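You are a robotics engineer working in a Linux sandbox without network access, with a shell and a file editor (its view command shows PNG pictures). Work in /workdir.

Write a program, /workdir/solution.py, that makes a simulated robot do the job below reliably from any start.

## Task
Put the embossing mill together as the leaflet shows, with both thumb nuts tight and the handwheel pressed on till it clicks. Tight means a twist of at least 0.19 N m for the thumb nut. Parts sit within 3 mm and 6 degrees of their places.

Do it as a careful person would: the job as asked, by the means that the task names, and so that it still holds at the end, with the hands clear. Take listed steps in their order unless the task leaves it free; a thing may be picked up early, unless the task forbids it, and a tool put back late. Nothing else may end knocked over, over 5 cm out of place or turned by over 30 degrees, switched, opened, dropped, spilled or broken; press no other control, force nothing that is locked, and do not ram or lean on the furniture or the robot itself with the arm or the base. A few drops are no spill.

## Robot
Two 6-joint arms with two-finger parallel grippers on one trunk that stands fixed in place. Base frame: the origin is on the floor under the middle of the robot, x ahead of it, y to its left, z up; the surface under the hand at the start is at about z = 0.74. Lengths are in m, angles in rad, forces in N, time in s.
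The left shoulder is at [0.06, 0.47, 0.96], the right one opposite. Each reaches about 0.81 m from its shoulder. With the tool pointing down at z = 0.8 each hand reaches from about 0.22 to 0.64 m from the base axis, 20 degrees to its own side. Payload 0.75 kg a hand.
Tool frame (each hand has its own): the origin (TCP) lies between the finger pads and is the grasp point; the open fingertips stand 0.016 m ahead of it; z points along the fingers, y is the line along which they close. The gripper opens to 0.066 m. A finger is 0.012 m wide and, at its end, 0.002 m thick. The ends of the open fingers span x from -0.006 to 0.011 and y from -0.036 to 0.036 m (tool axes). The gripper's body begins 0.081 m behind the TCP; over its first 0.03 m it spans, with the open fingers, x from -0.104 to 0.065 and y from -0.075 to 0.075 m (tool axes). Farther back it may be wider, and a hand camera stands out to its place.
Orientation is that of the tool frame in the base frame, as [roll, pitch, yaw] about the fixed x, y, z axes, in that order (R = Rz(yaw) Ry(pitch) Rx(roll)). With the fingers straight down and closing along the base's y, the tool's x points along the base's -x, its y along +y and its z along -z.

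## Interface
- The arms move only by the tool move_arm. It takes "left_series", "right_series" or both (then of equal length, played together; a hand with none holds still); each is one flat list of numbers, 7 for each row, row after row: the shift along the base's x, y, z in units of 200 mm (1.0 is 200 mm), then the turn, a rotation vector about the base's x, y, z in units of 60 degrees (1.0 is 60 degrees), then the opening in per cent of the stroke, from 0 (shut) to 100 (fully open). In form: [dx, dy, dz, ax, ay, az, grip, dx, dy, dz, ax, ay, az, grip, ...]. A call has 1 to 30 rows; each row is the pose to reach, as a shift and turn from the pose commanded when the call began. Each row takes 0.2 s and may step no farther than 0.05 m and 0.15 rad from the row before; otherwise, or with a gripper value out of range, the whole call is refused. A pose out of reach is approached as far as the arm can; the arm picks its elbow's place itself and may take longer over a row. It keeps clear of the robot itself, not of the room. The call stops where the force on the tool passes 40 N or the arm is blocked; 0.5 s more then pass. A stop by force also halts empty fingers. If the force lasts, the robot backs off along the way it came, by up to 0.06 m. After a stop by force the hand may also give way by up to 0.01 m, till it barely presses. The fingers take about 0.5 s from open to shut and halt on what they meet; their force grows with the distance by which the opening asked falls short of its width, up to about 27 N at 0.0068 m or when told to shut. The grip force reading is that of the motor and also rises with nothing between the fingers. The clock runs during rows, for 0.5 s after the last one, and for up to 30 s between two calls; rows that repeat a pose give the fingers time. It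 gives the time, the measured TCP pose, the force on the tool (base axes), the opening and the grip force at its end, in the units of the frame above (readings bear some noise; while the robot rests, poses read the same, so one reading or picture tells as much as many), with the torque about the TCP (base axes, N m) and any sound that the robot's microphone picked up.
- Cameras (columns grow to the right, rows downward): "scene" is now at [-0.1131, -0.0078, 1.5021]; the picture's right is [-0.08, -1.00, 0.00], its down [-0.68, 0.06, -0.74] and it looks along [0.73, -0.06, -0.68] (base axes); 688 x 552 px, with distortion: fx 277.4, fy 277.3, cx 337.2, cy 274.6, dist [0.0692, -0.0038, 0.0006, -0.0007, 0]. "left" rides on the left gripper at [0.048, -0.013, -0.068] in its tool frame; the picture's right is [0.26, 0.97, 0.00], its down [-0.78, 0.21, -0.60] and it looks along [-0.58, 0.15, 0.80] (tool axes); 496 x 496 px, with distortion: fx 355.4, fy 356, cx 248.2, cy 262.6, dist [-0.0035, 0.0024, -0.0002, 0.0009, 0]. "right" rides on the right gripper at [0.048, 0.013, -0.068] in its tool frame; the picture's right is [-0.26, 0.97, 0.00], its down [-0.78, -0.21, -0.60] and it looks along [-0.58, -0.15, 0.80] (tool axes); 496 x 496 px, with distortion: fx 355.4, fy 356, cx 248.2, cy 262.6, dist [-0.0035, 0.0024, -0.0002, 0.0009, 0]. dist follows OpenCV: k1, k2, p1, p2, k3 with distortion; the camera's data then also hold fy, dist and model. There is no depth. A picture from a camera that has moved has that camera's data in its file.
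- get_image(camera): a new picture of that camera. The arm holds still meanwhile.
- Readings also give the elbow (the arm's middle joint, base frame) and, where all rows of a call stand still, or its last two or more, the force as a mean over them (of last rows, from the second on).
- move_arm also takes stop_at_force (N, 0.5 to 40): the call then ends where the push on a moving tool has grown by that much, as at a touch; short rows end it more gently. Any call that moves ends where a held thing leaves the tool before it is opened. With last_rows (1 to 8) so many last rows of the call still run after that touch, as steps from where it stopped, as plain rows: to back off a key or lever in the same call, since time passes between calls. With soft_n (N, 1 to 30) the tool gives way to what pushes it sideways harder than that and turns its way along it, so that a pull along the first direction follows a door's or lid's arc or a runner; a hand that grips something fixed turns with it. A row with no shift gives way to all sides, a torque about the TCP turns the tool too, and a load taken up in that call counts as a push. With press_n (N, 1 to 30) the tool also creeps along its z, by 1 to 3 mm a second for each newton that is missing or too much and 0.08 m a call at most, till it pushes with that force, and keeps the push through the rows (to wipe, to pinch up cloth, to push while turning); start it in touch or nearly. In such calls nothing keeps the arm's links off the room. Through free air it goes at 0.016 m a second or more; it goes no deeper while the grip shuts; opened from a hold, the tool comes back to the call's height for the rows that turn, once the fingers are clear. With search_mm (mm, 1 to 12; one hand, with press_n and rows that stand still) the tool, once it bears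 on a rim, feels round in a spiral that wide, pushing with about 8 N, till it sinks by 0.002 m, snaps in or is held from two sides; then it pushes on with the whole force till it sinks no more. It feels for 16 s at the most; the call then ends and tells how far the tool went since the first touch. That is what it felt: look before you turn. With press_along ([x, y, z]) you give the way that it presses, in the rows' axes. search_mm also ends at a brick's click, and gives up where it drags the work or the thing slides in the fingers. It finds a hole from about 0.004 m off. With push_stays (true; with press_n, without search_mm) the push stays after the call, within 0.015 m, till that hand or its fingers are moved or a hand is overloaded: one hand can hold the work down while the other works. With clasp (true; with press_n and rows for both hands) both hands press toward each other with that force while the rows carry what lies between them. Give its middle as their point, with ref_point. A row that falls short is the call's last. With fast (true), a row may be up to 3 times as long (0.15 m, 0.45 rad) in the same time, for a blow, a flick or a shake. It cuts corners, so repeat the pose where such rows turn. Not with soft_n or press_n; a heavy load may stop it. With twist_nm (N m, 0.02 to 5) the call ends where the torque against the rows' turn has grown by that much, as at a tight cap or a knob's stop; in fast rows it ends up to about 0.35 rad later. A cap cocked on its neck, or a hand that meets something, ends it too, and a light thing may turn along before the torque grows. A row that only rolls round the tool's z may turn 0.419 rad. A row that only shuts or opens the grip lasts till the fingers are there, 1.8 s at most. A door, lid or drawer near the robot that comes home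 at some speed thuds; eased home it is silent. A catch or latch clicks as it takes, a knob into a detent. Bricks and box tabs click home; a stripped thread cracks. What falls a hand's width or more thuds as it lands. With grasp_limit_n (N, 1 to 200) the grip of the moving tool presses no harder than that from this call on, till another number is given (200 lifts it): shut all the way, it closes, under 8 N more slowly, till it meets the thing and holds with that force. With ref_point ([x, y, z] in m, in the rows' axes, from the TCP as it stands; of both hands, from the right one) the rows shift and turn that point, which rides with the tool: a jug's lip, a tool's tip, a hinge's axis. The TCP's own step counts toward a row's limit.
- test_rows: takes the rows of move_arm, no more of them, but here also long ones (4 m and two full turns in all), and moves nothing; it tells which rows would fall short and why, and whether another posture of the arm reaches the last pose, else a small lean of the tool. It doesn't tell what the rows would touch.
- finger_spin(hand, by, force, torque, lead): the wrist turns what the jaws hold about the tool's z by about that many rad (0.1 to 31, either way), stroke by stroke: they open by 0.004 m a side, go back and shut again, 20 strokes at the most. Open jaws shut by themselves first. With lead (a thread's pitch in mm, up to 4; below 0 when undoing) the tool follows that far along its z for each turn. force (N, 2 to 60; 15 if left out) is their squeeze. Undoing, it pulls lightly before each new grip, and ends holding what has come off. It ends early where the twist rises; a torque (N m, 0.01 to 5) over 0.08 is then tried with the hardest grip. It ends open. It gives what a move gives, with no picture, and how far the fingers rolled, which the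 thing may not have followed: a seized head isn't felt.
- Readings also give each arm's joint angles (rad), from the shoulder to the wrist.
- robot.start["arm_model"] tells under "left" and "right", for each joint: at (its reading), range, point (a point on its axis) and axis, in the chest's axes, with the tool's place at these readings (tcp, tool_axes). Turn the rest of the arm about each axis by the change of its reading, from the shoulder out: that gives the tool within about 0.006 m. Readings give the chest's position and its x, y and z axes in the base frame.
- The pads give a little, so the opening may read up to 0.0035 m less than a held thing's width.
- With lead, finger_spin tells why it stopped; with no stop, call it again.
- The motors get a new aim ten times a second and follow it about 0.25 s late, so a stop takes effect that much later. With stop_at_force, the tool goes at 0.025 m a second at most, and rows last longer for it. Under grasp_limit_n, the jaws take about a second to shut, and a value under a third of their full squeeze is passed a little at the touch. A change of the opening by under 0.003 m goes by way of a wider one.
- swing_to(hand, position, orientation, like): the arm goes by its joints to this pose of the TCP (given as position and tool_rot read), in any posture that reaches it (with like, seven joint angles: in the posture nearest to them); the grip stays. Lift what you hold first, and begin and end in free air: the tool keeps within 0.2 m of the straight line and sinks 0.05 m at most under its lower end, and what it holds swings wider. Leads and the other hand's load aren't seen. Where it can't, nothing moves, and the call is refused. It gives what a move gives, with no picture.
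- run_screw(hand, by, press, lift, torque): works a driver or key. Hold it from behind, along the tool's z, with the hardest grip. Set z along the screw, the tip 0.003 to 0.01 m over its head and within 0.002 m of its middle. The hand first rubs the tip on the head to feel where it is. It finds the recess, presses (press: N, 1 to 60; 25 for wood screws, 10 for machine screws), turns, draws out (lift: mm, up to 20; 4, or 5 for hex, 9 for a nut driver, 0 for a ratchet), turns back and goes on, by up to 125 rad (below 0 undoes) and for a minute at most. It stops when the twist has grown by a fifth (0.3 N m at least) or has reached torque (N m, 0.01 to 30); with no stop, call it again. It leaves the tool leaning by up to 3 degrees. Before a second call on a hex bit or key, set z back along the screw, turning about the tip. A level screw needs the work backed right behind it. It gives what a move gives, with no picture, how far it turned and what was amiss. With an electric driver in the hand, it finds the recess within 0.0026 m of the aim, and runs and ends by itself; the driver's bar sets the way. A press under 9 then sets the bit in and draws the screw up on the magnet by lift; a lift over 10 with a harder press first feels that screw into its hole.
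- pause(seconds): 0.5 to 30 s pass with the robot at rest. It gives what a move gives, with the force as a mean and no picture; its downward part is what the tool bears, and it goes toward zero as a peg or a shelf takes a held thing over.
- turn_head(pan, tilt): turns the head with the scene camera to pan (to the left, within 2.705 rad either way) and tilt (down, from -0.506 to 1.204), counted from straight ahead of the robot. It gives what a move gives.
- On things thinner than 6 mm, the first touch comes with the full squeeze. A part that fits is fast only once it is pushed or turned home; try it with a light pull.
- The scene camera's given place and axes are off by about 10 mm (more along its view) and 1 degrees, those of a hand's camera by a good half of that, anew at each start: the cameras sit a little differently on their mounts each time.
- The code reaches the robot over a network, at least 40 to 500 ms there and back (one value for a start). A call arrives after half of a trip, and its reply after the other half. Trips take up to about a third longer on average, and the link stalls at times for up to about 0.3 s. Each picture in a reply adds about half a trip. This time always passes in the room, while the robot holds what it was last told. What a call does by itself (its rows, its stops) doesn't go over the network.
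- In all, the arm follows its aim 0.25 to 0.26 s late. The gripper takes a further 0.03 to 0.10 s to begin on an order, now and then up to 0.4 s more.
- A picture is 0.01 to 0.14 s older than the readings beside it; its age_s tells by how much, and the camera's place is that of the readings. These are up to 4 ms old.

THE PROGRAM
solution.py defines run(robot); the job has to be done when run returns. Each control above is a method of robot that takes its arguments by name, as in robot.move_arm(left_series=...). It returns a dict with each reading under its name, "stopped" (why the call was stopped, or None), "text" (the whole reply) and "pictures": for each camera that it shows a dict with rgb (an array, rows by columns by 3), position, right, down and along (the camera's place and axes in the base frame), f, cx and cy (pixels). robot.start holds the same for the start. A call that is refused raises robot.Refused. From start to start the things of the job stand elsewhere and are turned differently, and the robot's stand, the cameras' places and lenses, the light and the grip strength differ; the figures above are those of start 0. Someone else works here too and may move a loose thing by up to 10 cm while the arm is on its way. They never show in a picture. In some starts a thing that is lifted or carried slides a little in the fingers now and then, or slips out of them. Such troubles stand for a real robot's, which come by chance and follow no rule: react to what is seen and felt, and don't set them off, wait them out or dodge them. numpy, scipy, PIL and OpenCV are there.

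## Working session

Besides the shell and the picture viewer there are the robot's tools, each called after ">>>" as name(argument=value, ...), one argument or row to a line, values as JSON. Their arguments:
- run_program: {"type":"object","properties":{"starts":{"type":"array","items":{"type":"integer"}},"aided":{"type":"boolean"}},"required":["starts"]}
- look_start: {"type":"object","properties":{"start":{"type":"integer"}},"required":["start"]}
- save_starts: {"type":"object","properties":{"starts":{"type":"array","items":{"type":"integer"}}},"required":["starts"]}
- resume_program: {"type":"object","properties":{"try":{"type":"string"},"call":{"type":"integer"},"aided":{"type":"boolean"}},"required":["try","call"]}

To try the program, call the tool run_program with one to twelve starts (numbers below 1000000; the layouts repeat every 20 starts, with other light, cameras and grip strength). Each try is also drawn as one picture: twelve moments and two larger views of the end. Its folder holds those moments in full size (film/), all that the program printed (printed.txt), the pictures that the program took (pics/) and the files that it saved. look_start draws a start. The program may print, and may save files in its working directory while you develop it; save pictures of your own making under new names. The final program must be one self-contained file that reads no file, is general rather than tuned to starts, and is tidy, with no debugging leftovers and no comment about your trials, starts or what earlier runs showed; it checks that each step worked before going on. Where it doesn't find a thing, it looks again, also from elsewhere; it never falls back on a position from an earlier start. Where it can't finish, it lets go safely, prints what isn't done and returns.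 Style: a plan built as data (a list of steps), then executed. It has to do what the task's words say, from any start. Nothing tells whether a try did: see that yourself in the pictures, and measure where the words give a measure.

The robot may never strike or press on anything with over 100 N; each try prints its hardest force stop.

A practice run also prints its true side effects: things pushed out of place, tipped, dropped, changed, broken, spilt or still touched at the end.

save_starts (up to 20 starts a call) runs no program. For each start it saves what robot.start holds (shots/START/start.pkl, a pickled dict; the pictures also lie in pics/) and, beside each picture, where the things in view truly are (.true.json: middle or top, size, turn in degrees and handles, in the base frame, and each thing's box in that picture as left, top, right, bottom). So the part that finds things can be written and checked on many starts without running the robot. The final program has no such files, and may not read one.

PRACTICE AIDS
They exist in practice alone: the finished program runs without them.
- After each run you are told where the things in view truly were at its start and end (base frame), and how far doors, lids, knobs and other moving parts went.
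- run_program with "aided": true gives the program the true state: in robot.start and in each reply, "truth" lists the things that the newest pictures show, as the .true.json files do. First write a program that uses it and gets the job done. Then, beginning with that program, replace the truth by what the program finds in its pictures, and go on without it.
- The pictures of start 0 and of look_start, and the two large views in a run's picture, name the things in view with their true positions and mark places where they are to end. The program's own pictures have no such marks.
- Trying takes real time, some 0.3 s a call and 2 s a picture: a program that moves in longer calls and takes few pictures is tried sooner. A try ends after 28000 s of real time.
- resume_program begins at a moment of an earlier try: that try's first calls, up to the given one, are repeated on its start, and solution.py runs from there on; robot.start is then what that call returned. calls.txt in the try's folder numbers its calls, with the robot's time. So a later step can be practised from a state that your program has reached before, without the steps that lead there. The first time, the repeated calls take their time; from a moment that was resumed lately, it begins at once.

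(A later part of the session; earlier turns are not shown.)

View /workdir/runs/044_start61/film.png

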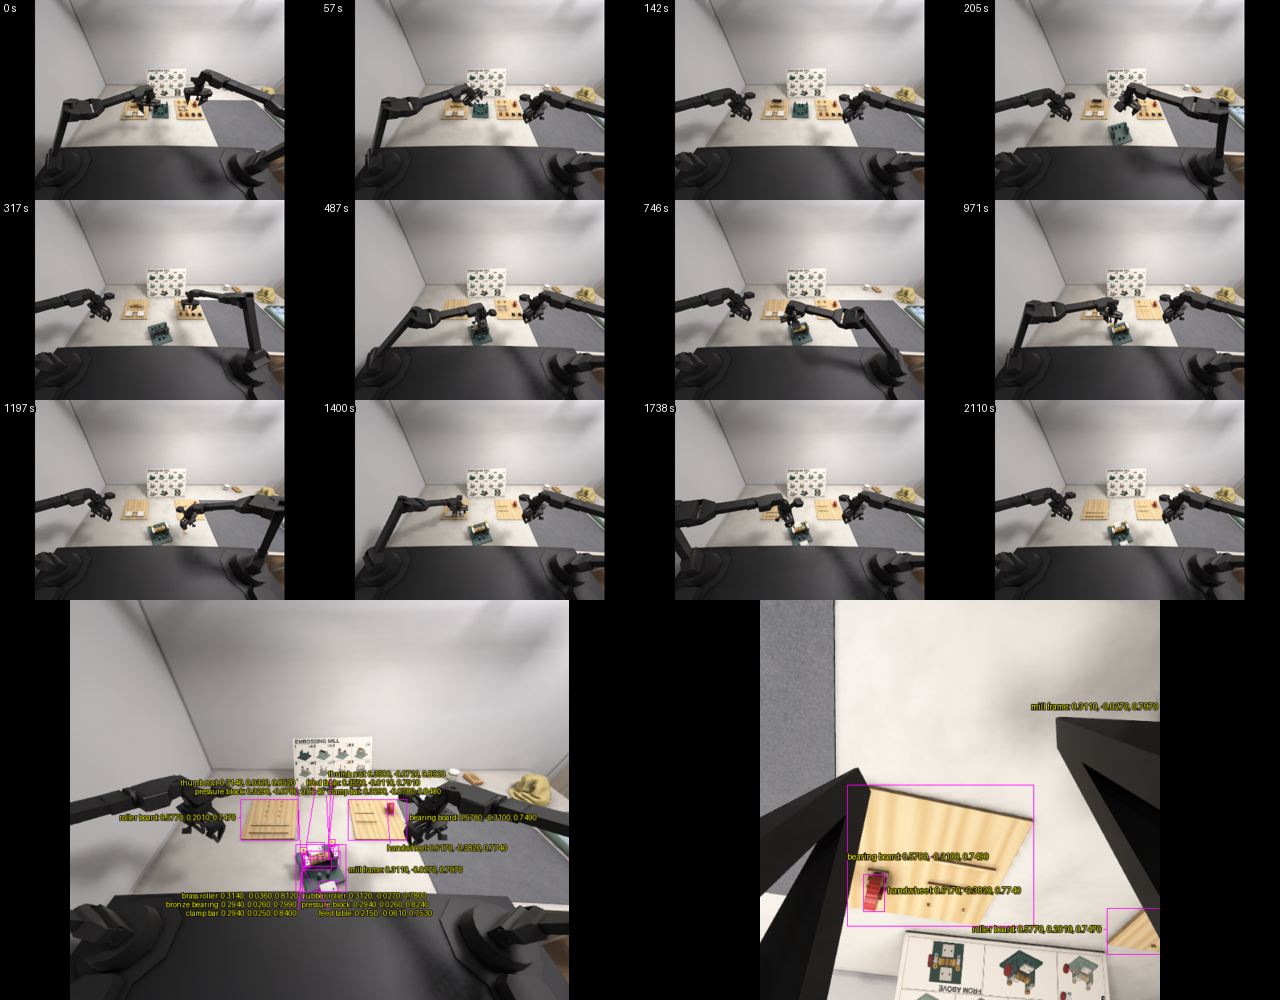

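```bash
cd /workdir && md5sum solution.py final_044.py && wc -l src/*.py && ls runs | tail -20 && cat runs/044_start61/printed.txt | tail -40
```

```text
5fa60c475f478b82f079cff904695d75  solution.py
5fa60c475f478b82f079cff904695d75  final_044.py
    92 src/a_geometry.py
   134 src/b_solids.py
   241 src/c_models.py
   215 src/d_fitting.py
   142 src/e_finding.py
   274 src/f_arm.py
   127 src/g_planning.py
   263 src/h_job.py
   545 src/i_skills.py
    93 src/j_plan.py
  2126 total
043_start49
043_start50
043_start51
043_start52
043_start53
043_start55
043_start56
043_start57
044_start58
044_start59
044_start60
044_start61
044_start62
044_start63
044_start64
044_start65
044_start66
044_start67
044_start68
044_start74
brass roller: the brass roller stands 4.2 mm off its seat
thumb nut far from the handwheel: the thumb nut goes no farther, 4.5 mm above its bar
feed table by the dowels: the left arm: stopped in row 13 (left hand): the held thing left the tool; the commanded pose is now the measured one
feed table by the dowels: no grip gets the feed table from where it lies to its place
feed table by the dowels: no grip gets the feed table from where it lies to its place
feed table by the dowels: no grip gets the feed table from where it lies to its place
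feed table by the dowels: no grip gets the feed table from where it lies to its place
feed table by the dowels: no grip gets the feed table from where it lies to its place
feed table by the dowels: no grip gets the feed table from where it lies to its place
feed table by the dowels: no grip gets the feed table from where it lies to its place
Not done: feed table by the dowels; handwheel
```

```bash
cd /workdir && cat src/h_job.py
```

```text
# ---------------------------------------------------------------- seeing where things are

WORKPLACE = shift(325, -12, TABLE) @ turn(EZ, -66)      # where both hands reach all of the frame from above
AHEAD, BESIDE = (560, -60), [(580, -310), (600, 200)]   # the first looks: at the middle of the bench, and to its sides
GRID = [(x, y) for x in (300, 470, 640) for y in range(-430, 430, 170)]
ROLLS = (0, 70, -70)
FRAME_SEEN = 0.46                                       # the least score of a true sighting
NEW_STAND = 1 / np.r_[14, 14, np.inf, np.inf, np.inf, 0.07]     # a frame seen this far off has been moved


def levelled(T):
    """The frame's pose as it stands on the table."""
    return shift(*apply(T, FRAME.middle)[:2], TABLE) @ turn(EZ, heading(T))


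def around(point):
    """Points to look at all over the bench, the nearest first."""
    return sorted(GRID, key=lambda other: np.linalg.norm(np.subtract(other, point[:2])))


class Bench:
    """The arms, and what they have seen of the frame and the parts."""

    def __init__(self, robot, parts):
        self.robot, self.due = robot, Counter(parts)    # how many parts of each kind have yet to be put in
        self.arms = [Arm(robot, 'right'), Arm(robot, 'left')]
        self.busy = list(self.arms)         # the arms that are not at their resting places
        self.frame, self.loose = None, []
        self.seats = []                     # (kind, pose in the frame) of the parts put in
        self.sightings = []                 # (arm, joints, camera pose in the frame, number of the frame's stand)
        self.stands = []
        self.built = FRAME                  # the frame with those parts in it
        self.hints, self.sweeps = [], 0     # places near which parts went astray; how often the bench was searched
        self.insertion = None               # the part that is being put in

    @property
    def mill(self):
        return [self.frame] + [Thing(kind, self.frame.pose @ seat) for kind, seat in self.seats]

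    def besides(self, thing=None):
        return [other for other in self.loose + self.mill if other is not thing]

    def add(self, kind, seat):
        self.seats.append((kind, seat))
        self.due[kind] -= 1
        self.built = replace(FRAME, shape=FRAME.shape.carrying([(kind.shape, seat) for kind, seat in self.seats]))

    def rest(self, arm):
        side = np.sign(SHOULDERS[arm.side][1])
        arm.travel(shift(290, 330 * side, 970) @ turn(EZ, -30 * side) @ DOWN)
        if arm in self.busy:
            self.busy.remove(arm)

    def use(self, arm):
        """Gives the bench to one arm."""
        for other in list(self.busy):
            if other is not arm:
                self.rest(other)
        self.busy = [arm]

    def look(self, arm, point, distance, roll=0.0, lean=0.0):
        T = view(arm, np.asarray(point, float), distance, roll, lean)
        if T is None:
            return None
        self.use(arm)
        arm.travel(T)
        return arm.picture()

    def by_nearness(self, point):
        return sorted(self.arms, key=lambda arm: np.linalg.norm(SHOULDERS[arm.side][:2] - point[:2]))

    def glance(self, point, distance, roll=0.0):
        """A picture of a point by whichever hand can take one, or None."""
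        pictures = (self.look(arm, point, distance + more, roll)
                    for arm in self.by_nearness(point) for more in (0, 40, 90))
        return next(filter(None, pictures), None)

    # -- calibration

    def calibrate_camera(self, arm):
        """Finds the camera's true place on the hand from the fingers' outlines, and the table's colour."""
        self.rest(arm)
        cov = spread(7, 0.35)
        for width in (STROKE, 42, 54, STROKE):
            arm.open(width)
            picture, fingers = arm.picture(), finger_shape(round(arm.width, 1))
            picture.fingers, T = [], arm.tool
            for _ in range(5):
                found = fit(picture, fingers, T, carried(cov, picture.eye, T[:3, 3]), keep=8)
                T = found.pose
                if found.score > 0.65:
                    break
            if found.score > 0.6:
                arm.mount = inv(T) @ picture.camera
                cov = carried(found.cov, T[:3, 3], picture.eye) + spread(0.25, 0.02)
                if arm.white is not None:
                    return arm.open()
                side = np.sign(SHOULDERS[arm.side][1])
                bare = picture.project(np.array([(x, side * y, TABLE) for x in range(250, 430, 6)
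                                                 for y in range(120, 390, 6)], float))
                colours = picture.sample(picture.smooth, bare[picture.inside(bare)][None])[0]
                colours = colours[colours[:, 1] > 0.7 * np.percentile(colours[:, 1], 80)]
                unclipped = colours[colours.max(1) < 248]
                arm.white = np.median(unclipped if len(unclipped) > 20 else colours, 0)
        raise Trouble(f'the {arm.side} camera does not show the fingers clearly')

    def adjust(self):
        """The joint offsets of both arms, and the frame's stands, that best explain all sightings."""
        def misses(x):
            out = [x[:12] / 0.04]
            for arm, joints, camera, stand in self.sightings:
                a, (sx, sy, yaw) = 6 * self.arms.index(arm), x[12:].reshape(-1, 3)[stand]
                seen = shift(sx, sy, TABLE) @ turn(EZ, yaw) @ camera @ inv(arm.mount)
                out.append(difference(seen, forward(arm.side, joints + x[a:a + 6])) / ([1.2] * 3 + [0.005] * 3))
            return np.concatenate(out)
        start = np.concatenate([arm.offsets for arm in self.arms] + self.stands)
        x = least_squares(misses, start, loss='soft_l1', f_scale=2, x_scale='jac').x
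        self.arms[0].offsets, self.arms[1].offsets = x[:6], x[6:12]
        self.stands = list(x[12:].reshape(-1, 3))
        self.frame.pose = shift(*self.stands[-1][:2], TABLE) @ turn(EZ, self.stands[-1][2])

    def sight(self, arm, picture):
        """Adds a sighting of the frame; if it is not where it was, it has a new stand."""
        known, shape, found = any(a is arm for a, *_ in self.sightings), self.built.shape, None
        for mm, degrees in ((0, 0), (25, 15)) if known else ():
            T = self.frame.pose
            cov = carried(spread(5, 1.2), arm.tool[:3, 3], T[:3, 3]) + spread((mm, mm, 0), (0, 0, degrees))
            found = fit(picture, shape, T, cov, keep=8)
            if found.score > FRAME_SEEN:
                break
        if not found or found.score <= FRAME_SEEN:
            found = next(iter(find(picture, self.built, 1.5 if known else 4)), None)
            if not found or found.score <= FRAME_SEEN:
                return False
            facing = EX if self.frame is None else self.frame.pose[:3, 1]
            T = max((found.pose @ twin for twin in HALF_TURN), key=lambda U: U[:3, 1] @ facing)
            found = fit(picture, shape, T, carried(spread(1, 0.5), picture.eye, T[:3, 3]))
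        if self.frame is None or known and np.linalg.norm(difference(found.pose, self.frame.pose) * NEW_STAND) > 1:
            self.frame = Thing(FRAME, levelled(found.pose))
            self.new_stand()
        self.sightings.append((arm, arm.joints, inv(found.pose) @ picture.camera, len(self.stands) - 1))
        self.adjust()
        return True

    def new_stand(self):
        self.stands.append(np.r_[self.frame.pose[:2, 3], heading(self.frame.pose)])

    def search_frame(self):
        """Looks where the frame was, and then over the whole bench, until it is seen."""
        first = self.frame.pose[:2, 3] if self.frame else AHEAD
        if self.frame:
            self.new_stand()
        for point in [first] + around(first):
            for arm in sorted(self.by_nearness(point), key=lambda arm: bool(arm.held)):
                picture = self.look(arm, (*point, TABLE + 40), 350)
                if picture and self.sight(arm, picture):
                    return
        raise Trouble('the mill frame is not to be seen')

    def measure_frame(self, rolls):
        """Looks at the frame from several sides with each hand, which also calibrates the arms."""
        for arm in sorted(self.arms, key=lambda a: a not in self.busy):
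            seen = 0
            for roll in [*rolls, 30, -30, 110, -110]:
                if seen < len(rolls):
                    picture = self.look(arm, self.frame.middle, 290, roll, 10 * (roll == 0))
                    seen += bool(picture and self.sight(arm, picture))
            if not seen:
                raise Trouble(f'the {arm.side} camera does not show the mill frame')

    # -- close looks

    def see_frame(self, arm, picture, seat=None, kind=None):
        """The frame's pose as this picture shows it, close to the hand."""
        others = [(arm.held.kind.shape, arm.tool @ arm.hold)] if arm.held else []
        others += [(kind.shape, self.frame.pose @ seat)] if kind else []
        T, best = self.frame.pose, None
        for mm, degrees in ((2, 1), (6, 3), (15, 8)):
            cov = carried(spread(2, 0.5), arm.tool[:3, 3], T[:3, 3]) + spread((mm, mm, 0), (0, 0, degrees))
            found = fit(picture, self.built.shape, T, cov, others)
            best = found if best is None or found.score > best.score + 0.03 else best
            if best.score > 0.48:
                break
        if best.score < 0.33:
            raise Trouble('the mill frame is not where it was')
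        self.frame.pose = levelled(best.pose)
        return best.pose

    def see_hold(self, arm, picture, frame=None):
        """Renews the pose of the held part in the hand; it may have slid in the fingers."""
        kind, tool = arm.held.kind, arm.tool
        others = [] if frame is None else [(self.built.shape, frame)]
        pivot, best = np.array([PAD, 0, 12]), None
        for swing, mm, degrees in ((0, 0.6, 1), (0, 2.5, 5), (0, 6, 14), *[(a, 4, 12) for a in (30, -30, 60, -60)]):
            T = tool @ about(pivot, EY, swing) @ arm.hold
            cov = carried(spread((mm, 0.4, mm), (1.2, degrees, 1.2), tool), apply(tool, pivot), T[:3, 3])
            found = fit(picture, kind.shape, T, cov, others)
            best = found if best is None or found.score > best.score + 0.05 else best
            if mm > 1 and best.score > 0.48:
                break
        if best.score < 0.35:
            raise Trouble(f'the {kind.name} is not to be seen in the hand')
        arm.hold = inv(tool) @ kind.nearest(best.pose, tool @ arm.hold)

    def see_part(self, picture, thing, mm):
        """Renews the pose of a lying part; False if it is not there."""
        kind, others, best = thing.kind, [t.body for t in self.besides(thing)], None
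        for scale, tilt in ((1, 0.7), (2.5, 0.7), (1.5, 6)):
            cov = spread(mm * scale, (tilt, tilt, 1.2 * mm * scale))
            found = fit(picture, kind.shape, thing.pose, carried(cov, thing.middle, thing.pose[:3, 3]), others)
            best = found if best is None or found.score > best.score + 0.05 else best
            if best.score > (0.52 if scale == 1 else 0.45):
                break
        if best.score > 0.42:
            thing.pose = kind.nearest(right_way_round(picture, kind, best, others).pose, thing.pose)
        return best.score > 0.42

    # -- surveys

    def examine(self, thing, guesses=()):
        """Looks at a part from three sides and tries the guesses, or all ways to lie; False if it is not there."""
        kind, middle = thing.kind, thing.middle
        pictures = [picture for roll in (0, 90, -90) if (picture := self.glance(middle, 230, roll))]
        guesses = guesses or [shift(*middle) @ way @ shift(*-kind.middle) for way in kind.lying]
        found = fit_all(pictures, kind, guesses, [other.body for other in self.besides(thing)])
        thing.pose = found.pose
        return found.score > 0.46

    def is_new(self, thing):
        return not any(other.kind is thing.kind and np.linalg.norm(other.middle - thing.middle) < 18
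                       or other.kind.shape.depth(apply(inv(other.pose), thing.middle[None]))[0] > -2
                       for other in self.besides(self.frame))

    def note(self, picture, kind):
        """Enters the parts of a kind that a picture shows; once one has gone astray, they may lie any way."""
        for found in find(picture, kind, 5 if self.hints else 0.8, [thing.body for thing in self.besides()]):
            thing = Thing(kind, found.pose)
            whole = picture.inside(picture.project(apply(found.pose, np.concatenate(kind.body)))).all()
            plain = not self.hints and found.score > 0.45 and found.pose[2, 2] > 0.99
            if whole and self.lacks(kind) and self.is_new(thing):
                if plain or self.examine(thing) and self.is_new(thing):
                    self.loose.append(thing)

    def lacks(self, kind):
        return sum(thing.kind is kind for thing in self.loose) < self.due[kind]

    def forget(self, things):
        """Drops what is known of these parts, but for where to look for them first."""
        self.loose = [thing for thing in self.loose if thing not in things]
        self.hints = [thing.middle for thing in things] + self.hints

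    def survey(self, kinds, points):
        """Looks at the points from three sides, then over the whole bench, till all parts of the kinds are known."""
        views = [(point, roll) for roll in ROLLS for point in points]
        for point, roll in views + [(point, ROLLS[self.sweeps % 3]) for point in around(points[0])]:
            if not any(map(self.lacks, kinds)):
                return
            if picture := self.glance(np.r_[point[:2], TABLE + 20], 310, roll):
                for kind in filter(self.lacks, kinds):
                    self.note(picture, kind)
        self.sweeps += 1
```

```bash
cd /workdir && cat src/i_skills.py
```

```text
# ---------------------------------------------------------------- handling

FRICTION_RADIUS = 113.0     # how far from its middle the frame bears on the table
SEATED = 2.9                # a part that is seen this near its seat, and goes no farther, is home
DETOUR = 5.0                # what it costs to set a part down and grip it anew
STAGES = [(330, -230), (450, 55), (450, 78), (290, 120), (340, 190), (280, 150), (290, -300), (300, 270), (390, -170),
          (480, -40)]


def source_site(bench, thing):
    return Site(thing.pose, bench.besides(thing), floor=thing.kind.foot(thing.pose), play=4)


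def table_site(bench, thing, spot, lying=SAME):
    """A site on the table.  The part may face any way, but its top must not point away from the arm."""
    outward = unit(spot - SHOULDERS[bench.by_nearness(spot)[0].side][:2])
    yaws = [inv(lying) @ T for yaw in range(0, 360, 30) if (T := turn(EZ, yaw) @ lying)[:2, 2] @ outward < 0.35]
    return Site(shift(*spot, TABLE - thing.kind.foot(lying)) @ lying, bench.besides(thing), play=4, twins=yaws)


def free_spots(bench, thing):
    """Places on the table where there is room for a part, and where nothing has gone wrong."""
    mishaps = [T[:3, 3] for arm in bench.arms for T in arm.mishaps]
    for spot in STAGES:
        site = table_site(bench, thing, spot)
        if (all(np.linalg.norm((point - site.pose[:3, 3]) * [1, 1, 0.35]) > 35 for point in mishaps)
                and all(gap(thing.kind.shape, site.pose @ yaw, site.things) >= 10 for yaw in site.twins[::2])):
            yield spot


def pick(bench, thing, choice):
    """Grips a lying part, steering by two looks at it, and lifts it; False if it does not lie as planned."""
    arm, kind, site = choice.arm, thing.kind, source_site(bench, thing)
    bench.use(arm)
    arm.open()
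    planned, hold = thing.pose, inv(choice.tools[0]) @ thing.pose
    arm.travel(withdrawn(choice.tools[0], site, 60))
    for distance, mm in ((24, 4.0), (12, 1.5)):
        if not bench.see_part(arm.picture(), thing, mm):
            bench.forget([thing])
            arm.mishaps.append(choice.tools[0])
            return False
        off = difference(thing.pose, planned)
        if np.linalg.norm(off[:3]) > 12 or np.linalg.norm(off[3:]) > 0.2:
            return False
        tool = thing.pose @ inv(hold)
        if distance == 12:
            arm.open(choice.width + 2 * site.play + 1)
        arm.move(withdrawn(tool, site, distance), stride=12)
    arm.settle(withdrawn(tool, site, 10), 0.9, tool[:3, 2], tries=3)
    arm.move(withdrawn(tool, site, 1), stride=4)
    arm.settle(tool, 0.9, np.zeros(3), tries=2)
    arm.shut()
    if abs(arm.width - choice.width) > 4:
        bench.forget([thing])
        raise Trouble(f'the fingers shut to {arm.width:.1f} mm on the {kind.name}')
    arm.held, arm.hold = thing, nudged(hold, difference(inv(arm.tool) @ thing.pose, hold) * [1, 0, 1, 0, 1, 0])
    bench.loose.remove(thing)
    arm.move(shift(z=15) @ arm.tool, stride=6)
    arm.follow([arm.solve(arm.raised(arm.tool))])
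    bench.see_hold(arm, arm.picture())
    return True


def let_go(arm, play, way, distance):
    """Opens the fingers a little and draws the hand back."""
    arm.relax()
    arm.held = None
    arm.open(arm.width + 2 * play + 1)
    arm.move(shift(*distance * way) @ arm.tool, stride=8)


def put_aside(bench, arm, near=None):
    """Sets the held part down on a free spot, as nearly upright as the hand can lay it."""
    thing, kind, grip = arm.held, arm.held.kind, inv(arm.hold)
    near = arm.tool if near is None else near
    spots = sorted(free_spots(bench, thing), key=lambda spot: np.linalg.norm(spot - near[:2, 3]))
    sites = (replace(table_site(bench, thing, spot, laying(kind, grip)[1]), floor=TABLE - 20) for spot in spots)
    choice = next(filter(None, (choose([arm], kind, [site], [(grip, arm.width, 0)]) for site in sites)), None)
    if choice is None:
        raise Trouble(f'there is no room to set the {kind.name} down')
    tool = shift(z=TABLE - arm.lowest(choice.tools[0], arm.width)) @ choice.tools[0]
    bench.use(arm)
    arm.travel(shift(z=25) @ tool)
    arm.settle(shift(z=8) @ tool, 1.0, tries=3)
    arm.move(shift(z=-4) @ tool, stride=3, free=False)
    lying = kind.nearest(arm.tool @ arm.hold, turn(EZ, heading(arm.tool @ arm.hold)))
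    thing.pose = shift(z=TABLE - kind.foot(lying)) @ lying
    bench.loose.append(thing)
    let_go(arm, 6, -tool[:3, 2], 35)
    if angle(lying[:3, 2], EZ) > 6:
        bench.forget([thing])


def as_held(arm, site):
    """The choice of bringing the held part to a site just as it sits in the fingers, or None."""
    return choose([arm], arm.held.kind, [replace(site, play=0, room=-0.5, twins=None)], [(inv(arm.hold), arm.width, 0)])


def fetch(bench, step):
    """Gets the step's part into a hand that can put it in, by way of a free spot on the table if need be."""
    kind = step.kind
    for arm in bench.arms:
        if arm.held:
            if choice := as_held(arm, target_site(bench, step)):
                bench.use(arm)
                return choice
            put_aside(bench, arm)
    for _ in range(8):
        bench.survey([kind], bench.hints[:2] or BESIDE)
        things = [thing for thing in bench.loose if thing.kind is kind]
        if not things:
            raise Trouble(f'the {kind.name} is not to be seen')
        route = best_route(bench, things, target_site(bench, step))
        if route is None:
            bench.forget(things)
            bring_frame(bench, step)
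            raise Trouble(f'no grip gets the {kind.name} from where it lies to its place')
        thing, choice, direct = route
        if pick(bench, thing, choice):
            if direct:
                return choice
            put_aside(bench, choice.arm, choice.tools[1])
    raise Trouble(f'the {kind.name} could not be picked up')


def best_route(bench, things, target):
    """Which of the things to take, with which grip, and whether that grip also serves at the target."""
    kind = things[0].kind
    things = [thing for thing in things if gap(kind.shape, thing.pose, [bench.frame]) < 3] or things
    routes = [(choice.cost, thing, choice, True) for thing in things
              if (choice := choose(bench.arms, kind, [source_site(bench, thing), target]))]
    if min((route[0] for route in routes), default=np.inf) > DETOUR:
        routes += [(DETOUR + cost, thing, choice, False) for thing in things
                   for cost, choice in stagings(bench, thing, target)]
    return min(routes, key=lambda route: route[0])[1:] if routes else None


def stagings(bench, thing, target):
    """Grips, with their costs, that take the part to a handier spot, and turn it upright or part of the way there."""
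    kind, source = thing.kind, source_site(bench, thing)
    grips = [grip for grip in (*kind.grips, *kind.turning) if choose(bench.arms, kind, [source], [grip])]
    for rank, spot in enumerate(free_spots(bench, thing)):
        onward = choose(bench.arms, kind, [table_site(bench, thing, spot), target])
        for grip in grips if onward else ():
            cost, lying = laying(kind, grip[0])
            if choice := choose(bench.arms, kind, [source, table_site(bench, thing, spot, lying)], [grip]):
                yield choice.cost + cost + onward.cost + 2 * (rank // 2), choice


def misfit(kind, T, goal, way):
    """How far the ends of a part stand off the goal along the way, and by how much at most they are off that line."""
    points = kind.middle + np.array([[1], [-1]]) * 0.42 * np.ptp(kind.corners, axis=0) * np.eye(3)[:, None]
    off = (apply(T, points) - apply(goal, points)).reshape(-1, 3)
    along = off @ way
    return along, np.linalg.norm(off - along[:, None] * way, axis=1).max()


class Insertion:
    """Steers a held part along a straight way to its seat in the frame."""

    def __init__(self, bench, choice, step, left_at=None):
        self.bench, self.arm, self.step, self.kind = bench, choice.arm, step, step.kind
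        self.frame = bench.frame.pose
        self.seat = self.kind.nearest(step.seat, inv(self.frame) @ choice.tools[-1] @ self.arm.hold)
        self.left_at = left_at      # how far from its seat the part was let go

    @property
    def way(self):
        return self.frame[:3, :3] @ self.step.way

    @property
    def misfit(self):
        return misfit(self.kind, self.arm.tool @ self.arm.hold, self.frame @ self.seat, self.way)

    @property
    def offset(self):
        return self.misfit[0].mean()

    def tool(self, offset):
        """The tool's pose with the part that far from its seat."""
        return shift(*offset * self.way) @ self.frame @ self.seat @ inv(self.arm.hold)

    def look(self):
        picture = self.arm.picture()
        self.frame = self.bench.see_frame(self.arm, picture)
        self.bench.see_hold(self.arm, picture, self.frame)

    def approach(self):
        self.arm.travel(self.tool(self.step.contacts[0][0] + 18))
        self.look()

    def align(self, offset, tolerance):
        """Brings the part in line at that distance from its seat, and checks it in a picture."""
        if not as_held(self.arm, target_site(self.bench, self.step)):
            raise Trouble(f'the {self.kind.name} has slid too far in the fingers')
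        for attempt in range(3):
            self.arm.settle(self.tool(offset), 0.75 * tolerance, self.way, tries=6)
            self.look()
            if self.misfit[1] < tolerance * (1.4 + 0.5 * attempt) and abs(self.offset - offset) < 3:
                return

    def push(self, distance, gain=0.7, most=1.0, aim=np.zeros(3)):
        """Pushes the part on along its way, and toward its line or a point beside it."""
        aside = (self.frame @ self.seat - self.arm.tool @ self.arm.hold)[:3, 3] + aim
        aside -= self.way * (aside @ self.way)
        self.arm.push(gain * aside / max(1, gain * np.linalg.norm(aside) / most) - distance * self.way)

    def feel_in(self, contact, press):
        """Advances the part in small steps; while it stands on a rim, it is slid round its line under a light push."""
        stood = 0
        for _ in range(26):
            if self.offset < max(contact - 4.5, 3):
                return True
            load = self.arm.force @ self.way
            advance = 2.0 if self.offset > contact + 2 else np.clip(0.6 * (press - load), -1.5, 2)
            stood += advance < 1.2
            radius = np.clip(0.2 * (stood - 3), 0, 1.8) * (self.offset > contact - 2)
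            self.push(advance + 0.8 * (self.offset < contact - 2), most=1.4 if stood else 1.0,
                      aim=radius * rotation(0.7 * stood * self.way) @ self.frame[:3, 1])
        return False

    def sink(self, depth, patience):
        """Advances the part in its guides till it is that far from its seat, or goes no farther."""
        self.arm.move(self.tool(depth), stride=3.5, free=False)
        pressed = 0
        while self.offset > depth and pressed < patience:
            before = self.offset
            self.push(1.8, most=1.5)
            pressed = pressed + 1 if before - self.offset < 0.5 else 0

    def back_off(self, contact):
        self.arm.move(self.tool(contact + 10), stride=6, free=False)
        self.look()

    def enter(self, contact, tolerance):
        """Gets the part past the place where it first meets its guides."""
        for press in (7, 8, 10, 12):
            self.align(contact + 6, tolerance)
            if self.feel_in(contact, press):
                return
            self.back_off(contact)
        raise Trouble(f'the {self.kind.name} does not go in')

    def home(self):
        self.sink(-2.5, patience=2)
        self.look()
        return self.offset < SEATED - 0.5 or self.misfit[0].max() < SEATED

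    def hand_over(self):
        """From now on the frame bears the part, and the hand must not lift it out."""
        self.left_at, self.arm.held = self.offset, None

    def release(self, play=3):
        """Leaves the part where it is, and draws the hand back to where its camera shows all of it."""
        if self.arm.held:
            self.hand_over()
        if self.arm.opening == 0:
            let_go(self.arm, play, self.way, min(self.step.contacts[0][0], 30) + 15)
            self.arm.open()

    def inspect(self):
        """Looks at the part that was let go, and gives how far its farther end is from the seat."""
        bench, arm, kind = self.bench, self.arm, self.kind
        self.frame = bench.frame.pose
        if np.linalg.norm((self.tool(30) - arm.tool)[:3, 3]) > 45:
            bench.use(arm)
            arm.travel(self.tool(35))
        picture, seat = arm.picture(), shift(*self.left_at * self.step.way) @ self.seat
        self.frame = bench.see_frame(arm, picture, seat, kind)
        goal, best = self.frame @ self.seat, None
        for cov in (spread(0.5 + self.step.way, 1.5, self.frame), spread(4, 6)):
            found = fit(picture, kind.shape, self.frame @ seat, cov, [(bench.built.shape, self.frame)])
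            best = found if best is None or found.score > best.score + 0.05 else best
            if best.score > 0.45:
                break
        along, aside = misfit(kind, kind.nearest(best.pose, goal), goal, self.way)
        if best.score < 0.3 or aside > 3.5:
            bench.hints.insert(0, goal[:2, 3])
            raise Lost(f'the {kind.name} is not in its place')
        self.left_at = along.mean()
        return along.max()


def target_site(bench, step):
    """A nut has to be held in line to be turned, and a bar by the end that meets its stud first."""
    F = bench.frame.pose
    return Site(F @ step.seat, bench.mill, way=F[:3, :3] @ step.way, play=3, upright=step.kind is NUT,
                twins=[SAME] if step.kind is BAR else None)


def bring_near(bench, step):
    bench.insertion = Insertion(bench, fetch(bench, step), step)
    bench.insertion.approach()
    return bench.insertion


def fell_in(bench, step):
    """Whether the part has left the fingers on its way in and is now on its guides; if it lies askew, it is noted."""
    insertion = bench.insertion
    if not insertion or insertion.step is not step or insertion.arm.held or insertion.left_at is not None:
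        return False
    goal, way = bench.frame.pose @ insertion.seat, insertion.way
    thing, bench.insertion = Thing(step.kind, goal), None
    if bench.examine(thing, [shift(*offset * way) @ goal for offset in range(0, step.contacts[0][0] + 4, 8)]):
        along, aside = misfit(step.kind, step.kind.nearest(thing.pose, goal), goal, way)
        if along.mean() > -6 and aside < 5:
            bench.insertion, insertion.left_at = insertion, max(along.mean(), 0)
        elif along.mean() > -6:
            bench.loose.insert(0, thing)
    return bench.insertion is insertion


def put_in(bench, step):
    if fell_in(bench, step):
        return
    insertion = bring_near(bench, step)
    for contact in step.contacts:
        insertion.enter(*contact)
    for _ in range(3):
        if insertion.home():
            return
        insertion.back_off(contact[0])
        insertion.enter(*contact)
    if not insertion.home():
        raise Trouble(f'the {step.kind.name} sticks {insertion.offset:.1f} mm short of its seat')


def check_seat(bench, step):
    """Lets the part go and looks at it; one that has not come to its seat is taken out again."""
    insertion = bench.insertion
    insertion.release()
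    if (high := insertion.inspect()) > SEATED:
        bench.loose.insert(0, Thing(step.kind, insertion.frame @ shift(*insertion.left_at * step.way) @ insertion.seat))
        raise Lost(f'the {step.kind.name} stands {high:.1f} mm off its seat')
    bench.add(step.kind, step.seat)


# -- the nuts

SWING = 2.75                # a stroke turns the wrist from this angle on one side to the same on the other
LIGHT = 12                  # the grip for running a nut down, in N
SNUG, TIGHT = 0.17, 0.30    # wrist torques in N m; the latter allows for friction and for the reading's error
WRIST_STIFFNESS = 8.6       # N m for each rad by which the last joint trails its command


def set_nut_on(bench, step):
    if fell_in(bench, step):
        return
    insertion = bring_near(bench, step)
    insertion.enter(*step.contacts[0])
    insertion.sink(3, patience=1)
    insertion.look()
    insertion.hand_over()


def start_thread(bench, step):
    """Gives the nut a first turn, if the fingers are still on it."""
    arm = bench.insertion.arm
    if arm.opening == 0:
        arm.shut(LIGHT)
        arm.roll(SWING)


def change_hands(bench, step):
    """Leaves the nut to the other arm if that one is less stretched over it."""
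    insertion, choice = bench.insertion, choose(bench.arms, NUT, [target_site(bench, step)])
    if choice and choice.arm is bench.by_nearness(choice.tools[0][:2, 3])[0] and choice.arm is not insertion.arm:
        insertion.release(8)
        choice.arm.hold = inv(choice.grip)
        bench.insertion = Insertion(bench, choice, step, insertion.left_at)


def regrip_nut(insertion, angle):
    """Opens the fingers, turns the wrist back to that angle and centres it over the nut; gives the nut's height."""
    arm = insertion.arm
    if arm.opening == 0:
        arm.relax()
        arm.open(42)
        arm.roll(angle)
    height = insertion.inspect()
    over = arm.solve(insertion.frame @ shift(z=insertion.left_at + 21.5) @ insertion.step.seat @ DOWN)[:5]
    if abs(arm.joints[5] - angle) > 0.2:
        arm.move(shift(z=15) @ arm.at(np.r_[over, arm.joints[5]]) @ shift(-PAD))
        arm.roll(angle)
    T = arm.at(np.r_[over, angle]) @ shift(-PAD)
    arm.move(T, stride=4)
    arm.creep(T, 1.3)
    return height


def run_nut_down(bench, step):
    """Turns the nut stroke by stroke until it bears on its bar.  The hand bears down, or it would ride up and off."""
    insertion, arm, heights = bench.insertion, bench.insertion.arm, []
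    while len(heights) < 4 or heights[-4] - heights[-1] > 0.8:
        heights.append(regrip_nut(insertion, -SWING))
        near = heights[-1] < 1.9
        arm.shut(200 if near else LIGHT)
        arm.move(shift(z=-1.5) @ arm.tool, free=False)
        for angle in np.linspace(-SWING, SWING, 23 if near else 2)[1:]:
            arm.roll(angle)
            if near and arm.twist > SNUG:
                return
    raise Trouble(f'the thumb nut goes no farther, {heights[-1]:.1f} mm above its bar')


def tighten_nut(bench, step):
    """Turns the nut in small steps, till both the torque reading and the wrist's lag show that it is tight."""
    insertion, arm = bench.insertion, bench.insertion.arm
    regrip_nut(insertion, 0)
    arm.shut()
    if abs(arm.width - 23) > 4:
        raise Trouble('the fingers missed the thumb nut')
    arm.relax()
    while arm.command[5] < SWING:
        arm.roll(arm.command[5] + (0.03 if arm.twist > 0.1 else 0.12))
        if min(arm.twist, WRIST_STIFFNESS * (arm.command - arm.joints + arm.sag)[5]) > TIGHT:
            return insertion.release(8)
    raise Trouble('the thumb nut does not come tight')


# -- the handwheel

def slide_on(bench, step):
    """Threads the wheel onto its shaft."""
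    if fell_in(bench, step):
        return
    insertion, (contact, tolerance) = bring_near(bench, step), step.contacts[0]
    for _ in range(5):
        insertion.align(contact + 4, tolerance)
        insertion.arm.settle(insertion.tool(contact + 1), 0.5, insertion.way)
        for _ in range(11):
            insertion.push(2, 0.6, 1)
            if insertion.offset < contact - 8:
                return insertion.hand_over()
        insertion.back_off(contact)
    raise Trouble('the handwheel does not go onto its shaft')


def press_home(bench, step):
    """Presses the wheel on till it clicks; if nothing is heard, a light pull has to show that it is fast."""
    insertion, arm = bench.insertion, bench.insertion.arm
    if arm.opening:
        insertion.inspect()
        arm.move(insertion.tool(insertion.left_at), stride=6)
        arm.shut()
    clicks = arm.clicks
    for _ in range(14):
        insertion.push(3.5, 0.3, 0.5)
        if arm.clicks > clicks:
            break
    else:
        arm.move(insertion.tool(0), free=False)
        for _ in range(5):
            insertion.push(-3, 0)
            if insertion.offset > 4:
                insertion.left_at = insertion.offset
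                raise Trouble('the handwheel has not clicked')
    insertion.left_at = 0.0
    insertion.release(8)


# -- the frame

def towed(T, hitch, middle):
    """The poses through which the frame slides when it is pulled by a point of its own till its middle is there."""
    path = [T]
    for _ in range(4):
        step = (middle + path[-1][:3, :3] @ hitch - apply(T, hitch)) * [1, 1, 0] / 20
        path = [T]
        for _ in range(20):
            lever = path[-1][:3, :3] @ hitch * [1, 1, 0]
            swing = np.degrees(np.cross(lever, step)[2] / (FRICTION_RADIUS ** 2 + lever @ lever))
            path.append(shift(*step) @ path[-1] @ about(hitch, EZ, swing))
    return path


def towing(bench, middle):
    """The grip on a pillar that brings the frame there best turned, with the pads facing the pull; and its path."""
    start, ways = bench.frame.pose, []
    pull = unit(apply(inv(start), middle))
    for hitch in [np.array([sx * PILLAR[0], sy * PILLAR[1], 39]) for sx in SIGNS for sy in SIGNS]:
        path = towed(start, hitch, middle)
        grips = [(grip(hitch, side * apply(turn(EZ, askew), pull), lean, 5), 16.0, (askew / 20) ** 2 + abs(lean) / 20)
                 for askew in (0, -15, 15, -30, 30, -45, 45) for side in SIGNS for lean in range(-45, 46, 15)]
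        sites = [Site(T, [Thing(kind, T @ seat) for kind, seat in [(FRAME, SAME)] + bench.seats] + bench.loose, play=4)
                 for T in (path[0], path[-1])]
        choice = choose(bench.arms, FRAME, sites, grips)
        if choice:
            ways.append((choice.cost + abs(wrapped(heading(path[-1]) - heading(WORKPLACE))) / 2, choice, path))
    if not ways:
        raise Trouble('the mill frame is out of reach')
    return min(ways, key=lambda way: way[0])[1:]


def tow(bench, middle):
    """Slides the frame over the table by one of its pillars."""
    choice, path = towing(bench, middle)
    arm = choice.arm
    bench.use(arm)
    arm.open()
    arm.travel(path[0] @ choice.grip @ shift(z=-85))
    for distance in (35, 20):
        seen = bench.see_frame(arm, arm.picture())
        arm.move(seen @ choice.grip @ shift(z=-distance), stride=10)
        arm.open(choice.width + 9 + (distance > 20) * 20)
    arm.settle(seen @ choice.grip @ shift(z=-20), 0.9, arm.tool[:3, 2], tries=3)
    arm.move(seen @ choice.grip, stride=5)
    arm.shut()
    hold, lag = inv(path[0]) @ arm.tool, np.zeros(3)
    for i in (8, 14, 18, 20, 20, 20):
        if abs(arm.width - choice.width) > 4 or np.linalg.norm(lag) > 55:
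            break
        aim = shift(*lag) @ path[i] @ hold
        arm.move(aim, stride=9, free=False)
        lag = (aim - arm.tool)[:3, 3] * [1, 1, 0]
        bench.frame.pose = levelled(arm.tool @ inv(hold))
        if np.linalg.norm((path[-1] @ hold - arm.tool)[:2, 3]) < 6:
            break
    let_go(arm, 4, -arm.tool[:3, 2], 45)
    arm.open()
    bench.search_frame()


def prepare(bench, step):
    for arm in bench.arms:
        if arm.white is None:
            bench.calibrate_camera(arm)
    bench.search_frame()
    bench.measure_frame((0, 75, -75))
    bench.survey(list(bench.due), BESIDE)
    if missing := [kind.name for kind in bench.due if bench.lacks(kind)]:
        raise Trouble('not to be seen: ' + ', '.join(missing))


def bring_frame(bench, step):
    """Tows the frame straight out from between the boards, and then sideways to the workplace."""
    for attempt in range(6):
        off = (WORKPLACE - bench.frame.pose)[:3, 3]
        if np.abs(off).max() < 12 + 2 * attempt:
            return bench.measure_frame((0, 80))
        tow(bench, WORKPLACE[:3, 3] - off * EY * (off[0] < -50))
    raise Trouble('the mill frame does not come to the workplace')
```

```bash
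cd /workdir && cat src/g_planning.py src/j_plan.py
```

```text
# ---------------------------------------------------------------- choosing grips and views

STEEPEST = 38.0     # how far the hand can lean with its fingertips on the table, in degrees


@dataclass(eq=False)
class Thing:
    kind: Kind
    pose: np.ndarray

    @property
    def body(self):
        return self.kind.shape, self.pose

    @property
    def middle(self):
        return apply(self.pose, self.kind.middle)


@dataclass
class Site:
    """Where a part is to be gripped or let go, and what the hand has to keep clear of there."""
    pose: np.ndarray
    things: list
    floor: float = TABLE
    way: np.ndarray = None      # the direction in which the hand comes and goes; by default its own
    play: float = 7.0           # how far the fingers stand off the part on each side
    upright: bool = False       # the tool has to stand in line with the part
    twins: list = None          # the part's turns that will do here, if not all of them
    room: float = 0.5           # the least gap that the hand has to keep


@dataclass
class Choice:
    arm: Arm
    grip: np.ndarray
    width: float
    tools: list                 # the tool's pose at each site
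    cost: float


def gap(shape, T, things):
    """Roughly the least distance between a shape and the things, up to 10 mm."""
    least, points = 10.0, apply(T, shape.edges[:, :3])
    for thing in things:
        local = apply(inv(thing.pose), points)
        corners = thing.kind.corners
        local = local[((local > corners.min(0) - 10) & (local < corners.max(0) + 10)).all(1)]
        if len(local):
            rim = apply(inv(T) @ thing.pose, thing.kind.shape.edges[::2, :3])
            least = min(least, -thing.kind.shape.depth(local).max(), -shape.depth(rim).max())
    return least


def withdrawn(tool, site, distance):
    return shift(*distance * (-tool[:3, 2] if site.way is None else site.way)) @ tool


def crowding(arm, tool, width, site):
    """What it costs that the open hand comes near things on its way in and out."""
    hand = hand_shape(round(min(width + 2 * site.play, STROKE)))
    least = 3 + apply(tool, np.concatenate(hand.corners))[:, 2].min() - site.floor
    least = least if least > 3 + site.room else -np.inf
    for distance in (0, 12, 30, 55):
        if least > site.room:
            T = withdrawn(tool, site, distance)
            least = -np.inf if arm.meets_deck(T) else min(least, gap(hand, T, site.things))
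    return max(0.0, 8 - least) ** 2 / 10 if least > site.room else np.inf


def choose(arms, kind, sites, grips=None):
    """The arm and grip that serve best at all the sites, or None."""
    options = []
    for arm in arms:
        for hold, width, cost in grips or kind.grips:
            ranked = []
            for site in sites:
                tools = [T for T in (site.pose @ twin @ hold for twin in site.twins or kind.twins)
                         if T[2, 2] < (-0.995 if site.upright else -0.6)]
                costs = [arm.strain(T) + 0.5 * arm.strain(withdrawn(T, site, 25)) + 6 * (1 + T[2, 2])
                         + (abs(arm.solve(T)[5]) if site.upright else 0) for T in tools]
                ranked.append(sorted((r for r in zip(costs, tools) if r[0] < np.inf), key=lambda r: r[0]))
            if all(ranked):
                options.append((cost + sum(r[0][0] for r in ranked), cost, arm, hold, width, ranked))
    best = None
    for bound, cost, arm, hold, width, ranked in sorted(options, key=lambda option: option[0]):
        if best and bound >= best.cost:
            break
        tools = []
        for site, candidates in zip(sites, ranked):
            least, tool = np.inf, None
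            for strain, T in candidates if cost < np.inf else ():
                if strain < least and (total := strain + arm.misgiving(T) + crowding(arm, T, width, site)) < least:
                    least, tool = total, T
            cost += least
            tools.append(tool)
        if cost < (best.cost if best else np.inf):
            best = Choice(arm, hold, width, tools, cost)
    return best


def laying(kind, grip):
    """What it costs to lay a part so gripped into its handiest rest, and the turn from which it tips into that."""
    ways = []
    for number, rest in enumerate(kind.rests):
        T = min((rest @ twin for twin in kind.twins), key=lambda T: (T @ grip)[2, 2])
        along = (T @ grip)[:3, 2]
        tilt = max(0, angle(along, -EZ) - STEEPEST)
        ways.append((max(tilt, kind.steady), 20 * number + tilt / 2, turn(unit(np.cross(along, -EZ)), tilt) @ T))
    return min(ways, key=lambda way: way[:2])[1:]


def view(arm, point, distance, roll=0.0, lean=0.0):
    """A pose from which the hand's camera sees a point above the fingertips, rolled and leaning about as wished."""
    sight = unit(np.array([12.0, 0, 16]) - arm.mount[:3, 3])
    bearing = np.degrees(np.arctan2(*(point - SHOULDERS[arm.side])[1::-1]))
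    rated = []
    for r in range(-150, 151, 15):
        for tilt in range(-10, 51, 10):
            T = turn(EZ, bearing) @ turn(EY, -tilt) @ turn(EZ, r) @ DOWN
            T[:3, 3] = point - apply(T, arm.mount[:3, 3] + distance * sight)
            if arm.lowest(T) > SKY - 5 and T[0, 3] > 240:
                rated.append((arm.strain(T) + abs(r - roll) / 30 + abs(tilt - lean) / 10, T))
    cost, T = min(rated, key=lambda r: r[0], default=(np.inf, None))
    return T if cost < np.inf else None


# ---------------------------------------------------------------- the plan

@dataclass
class Step:
    title: str
    actions: tuple
    kind: Kind = None
    seat: np.ndarray = None     # the part's pose in the frame
    contacts: tuple = ()        # (distance from the seat where the part meets a guide, how well it has to be in line)
    way: np.ndarray = field(default_factory=lambda: EZ)


SET_IN = (put_in, check_seat)
SCREW_ON = (set_nut_on, start_thread, change_hands, run_nut_down, tighten_nut, check_seat)
PRESS_ON = (slide_on, press_home, check_seat)
SIDES = {'far from the handwheel': -HOUSING, 'by the handwheel': HOUSING}
PLAN = [
    Step('find the frame and the parts', (prepare,)),
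    Step('slide the frame within reach of both hands', (bring_frame,)),
    Step('rubber roller', SET_IN, RUBBER_ROLLER, shift(z=40), ((61, 1.5), (8, 0.7))),
    *[Step(f'bearing {side}', SET_IN, BEARING, shift(x, 0, 45), ((51, 0.7),)) for side, x in SIDES.items()],
    Step('brass roller', SET_IN, BRASS_ROLLER, shift(z=72), ((29, 1.5), (7, 0.7))),
    *[Step(f'pressure block {side}', SET_IN, BLOCK, shift(x, 0, 72), ((24, 0.7),)) for side, x in SIDES.items()],
    *[Step(f'clamp bar {side}', SET_IN, BAR, shift(x, 0, POST_TOP), ((20, 0.6),)) for side, x in SIDES.items()],
    *[Step(f'thumb nut {side}', SCREW_ON, NUT, shift(x, POST, 104), ((13, 0.6),)) for side, x in SIDES.items()],
    *[Step(f'feed table {side}', SET_IN, FEED_TABLE, shift(0, y, 48), ((6, 0.7),))
      for side, y in (('by the studs', PILLAR[1]), ('by the dowels', -PILLAR[1]))],
    Step('handwheel', PRESS_ON, WHEEL, shift(68, 0, 72), ((16, 0.7),), EX),
]
ATTEMPTS = 8


def clear(bench, arm):
    """Gets a hand into free air, and notes whether it still holds its part."""
    if arm.held and arm.width < arm.gripped - 4:
        bench.hints.insert(0, arm.tool[:2, 3])
        arm.held = None
    if not arm.held and arm.opening == 0:
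        arm.open(arm.width + 8)
    arm.anchor()
    if not arm.held:
        arm.open()


def recover(bench, afresh):
    """Frees the arms and looks at the frame again; to begin afresh, a held part is put down and looked at anew."""
    for arm in list(bench.busy):
        arm.mishaps.append(arm.tool)
        clear(bench, arm)
        if afresh and (thing := arm.held):
            put_aside(bench, arm)
            bench.forget([thing])
    if bench.frame:
        bench.search_frame()


def carry_out(bench, step):
    """Goes through a step's actions; one that fails is tried anew."""
    done = 0
    for attempt in range(ATTEMPTS):
        try:
            if attempt:
                recover(bench, afresh=attempt % 2 == 0)
            while done < len(step.actions):
                step.actions[done](bench, step)
                done += 1
            return True
        except Exception as trouble:
            print(f'{step.title}: {trouble}')
            done *= not isinstance(trouble, Lost)
    return False


def withdraw(bench):
    """Sets down what a hand still holds, and takes both hands out of the way."""
    for arm in list(bench.busy):
        for _ in range(2):
            try:
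                clear(bench, arm)
                if arm.held:
                    put_aside(bench, arm)
                bench.rest(arm)
                break
            except Exception as trouble:
                print(f'withdrawing the {arm.side} hand: {trouble}')


def run(robot):
    bench, steps = Bench(robot, [step.kind for step in PLAN if step.kind]), list(PLAN)
    while steps and carry_out(bench, steps[0]):
        steps.pop(0)
    withdraw(bench)
    print('Not done: ' + '; '.join(step.title for step in steps) if steps else 'The mill is put together.')
```

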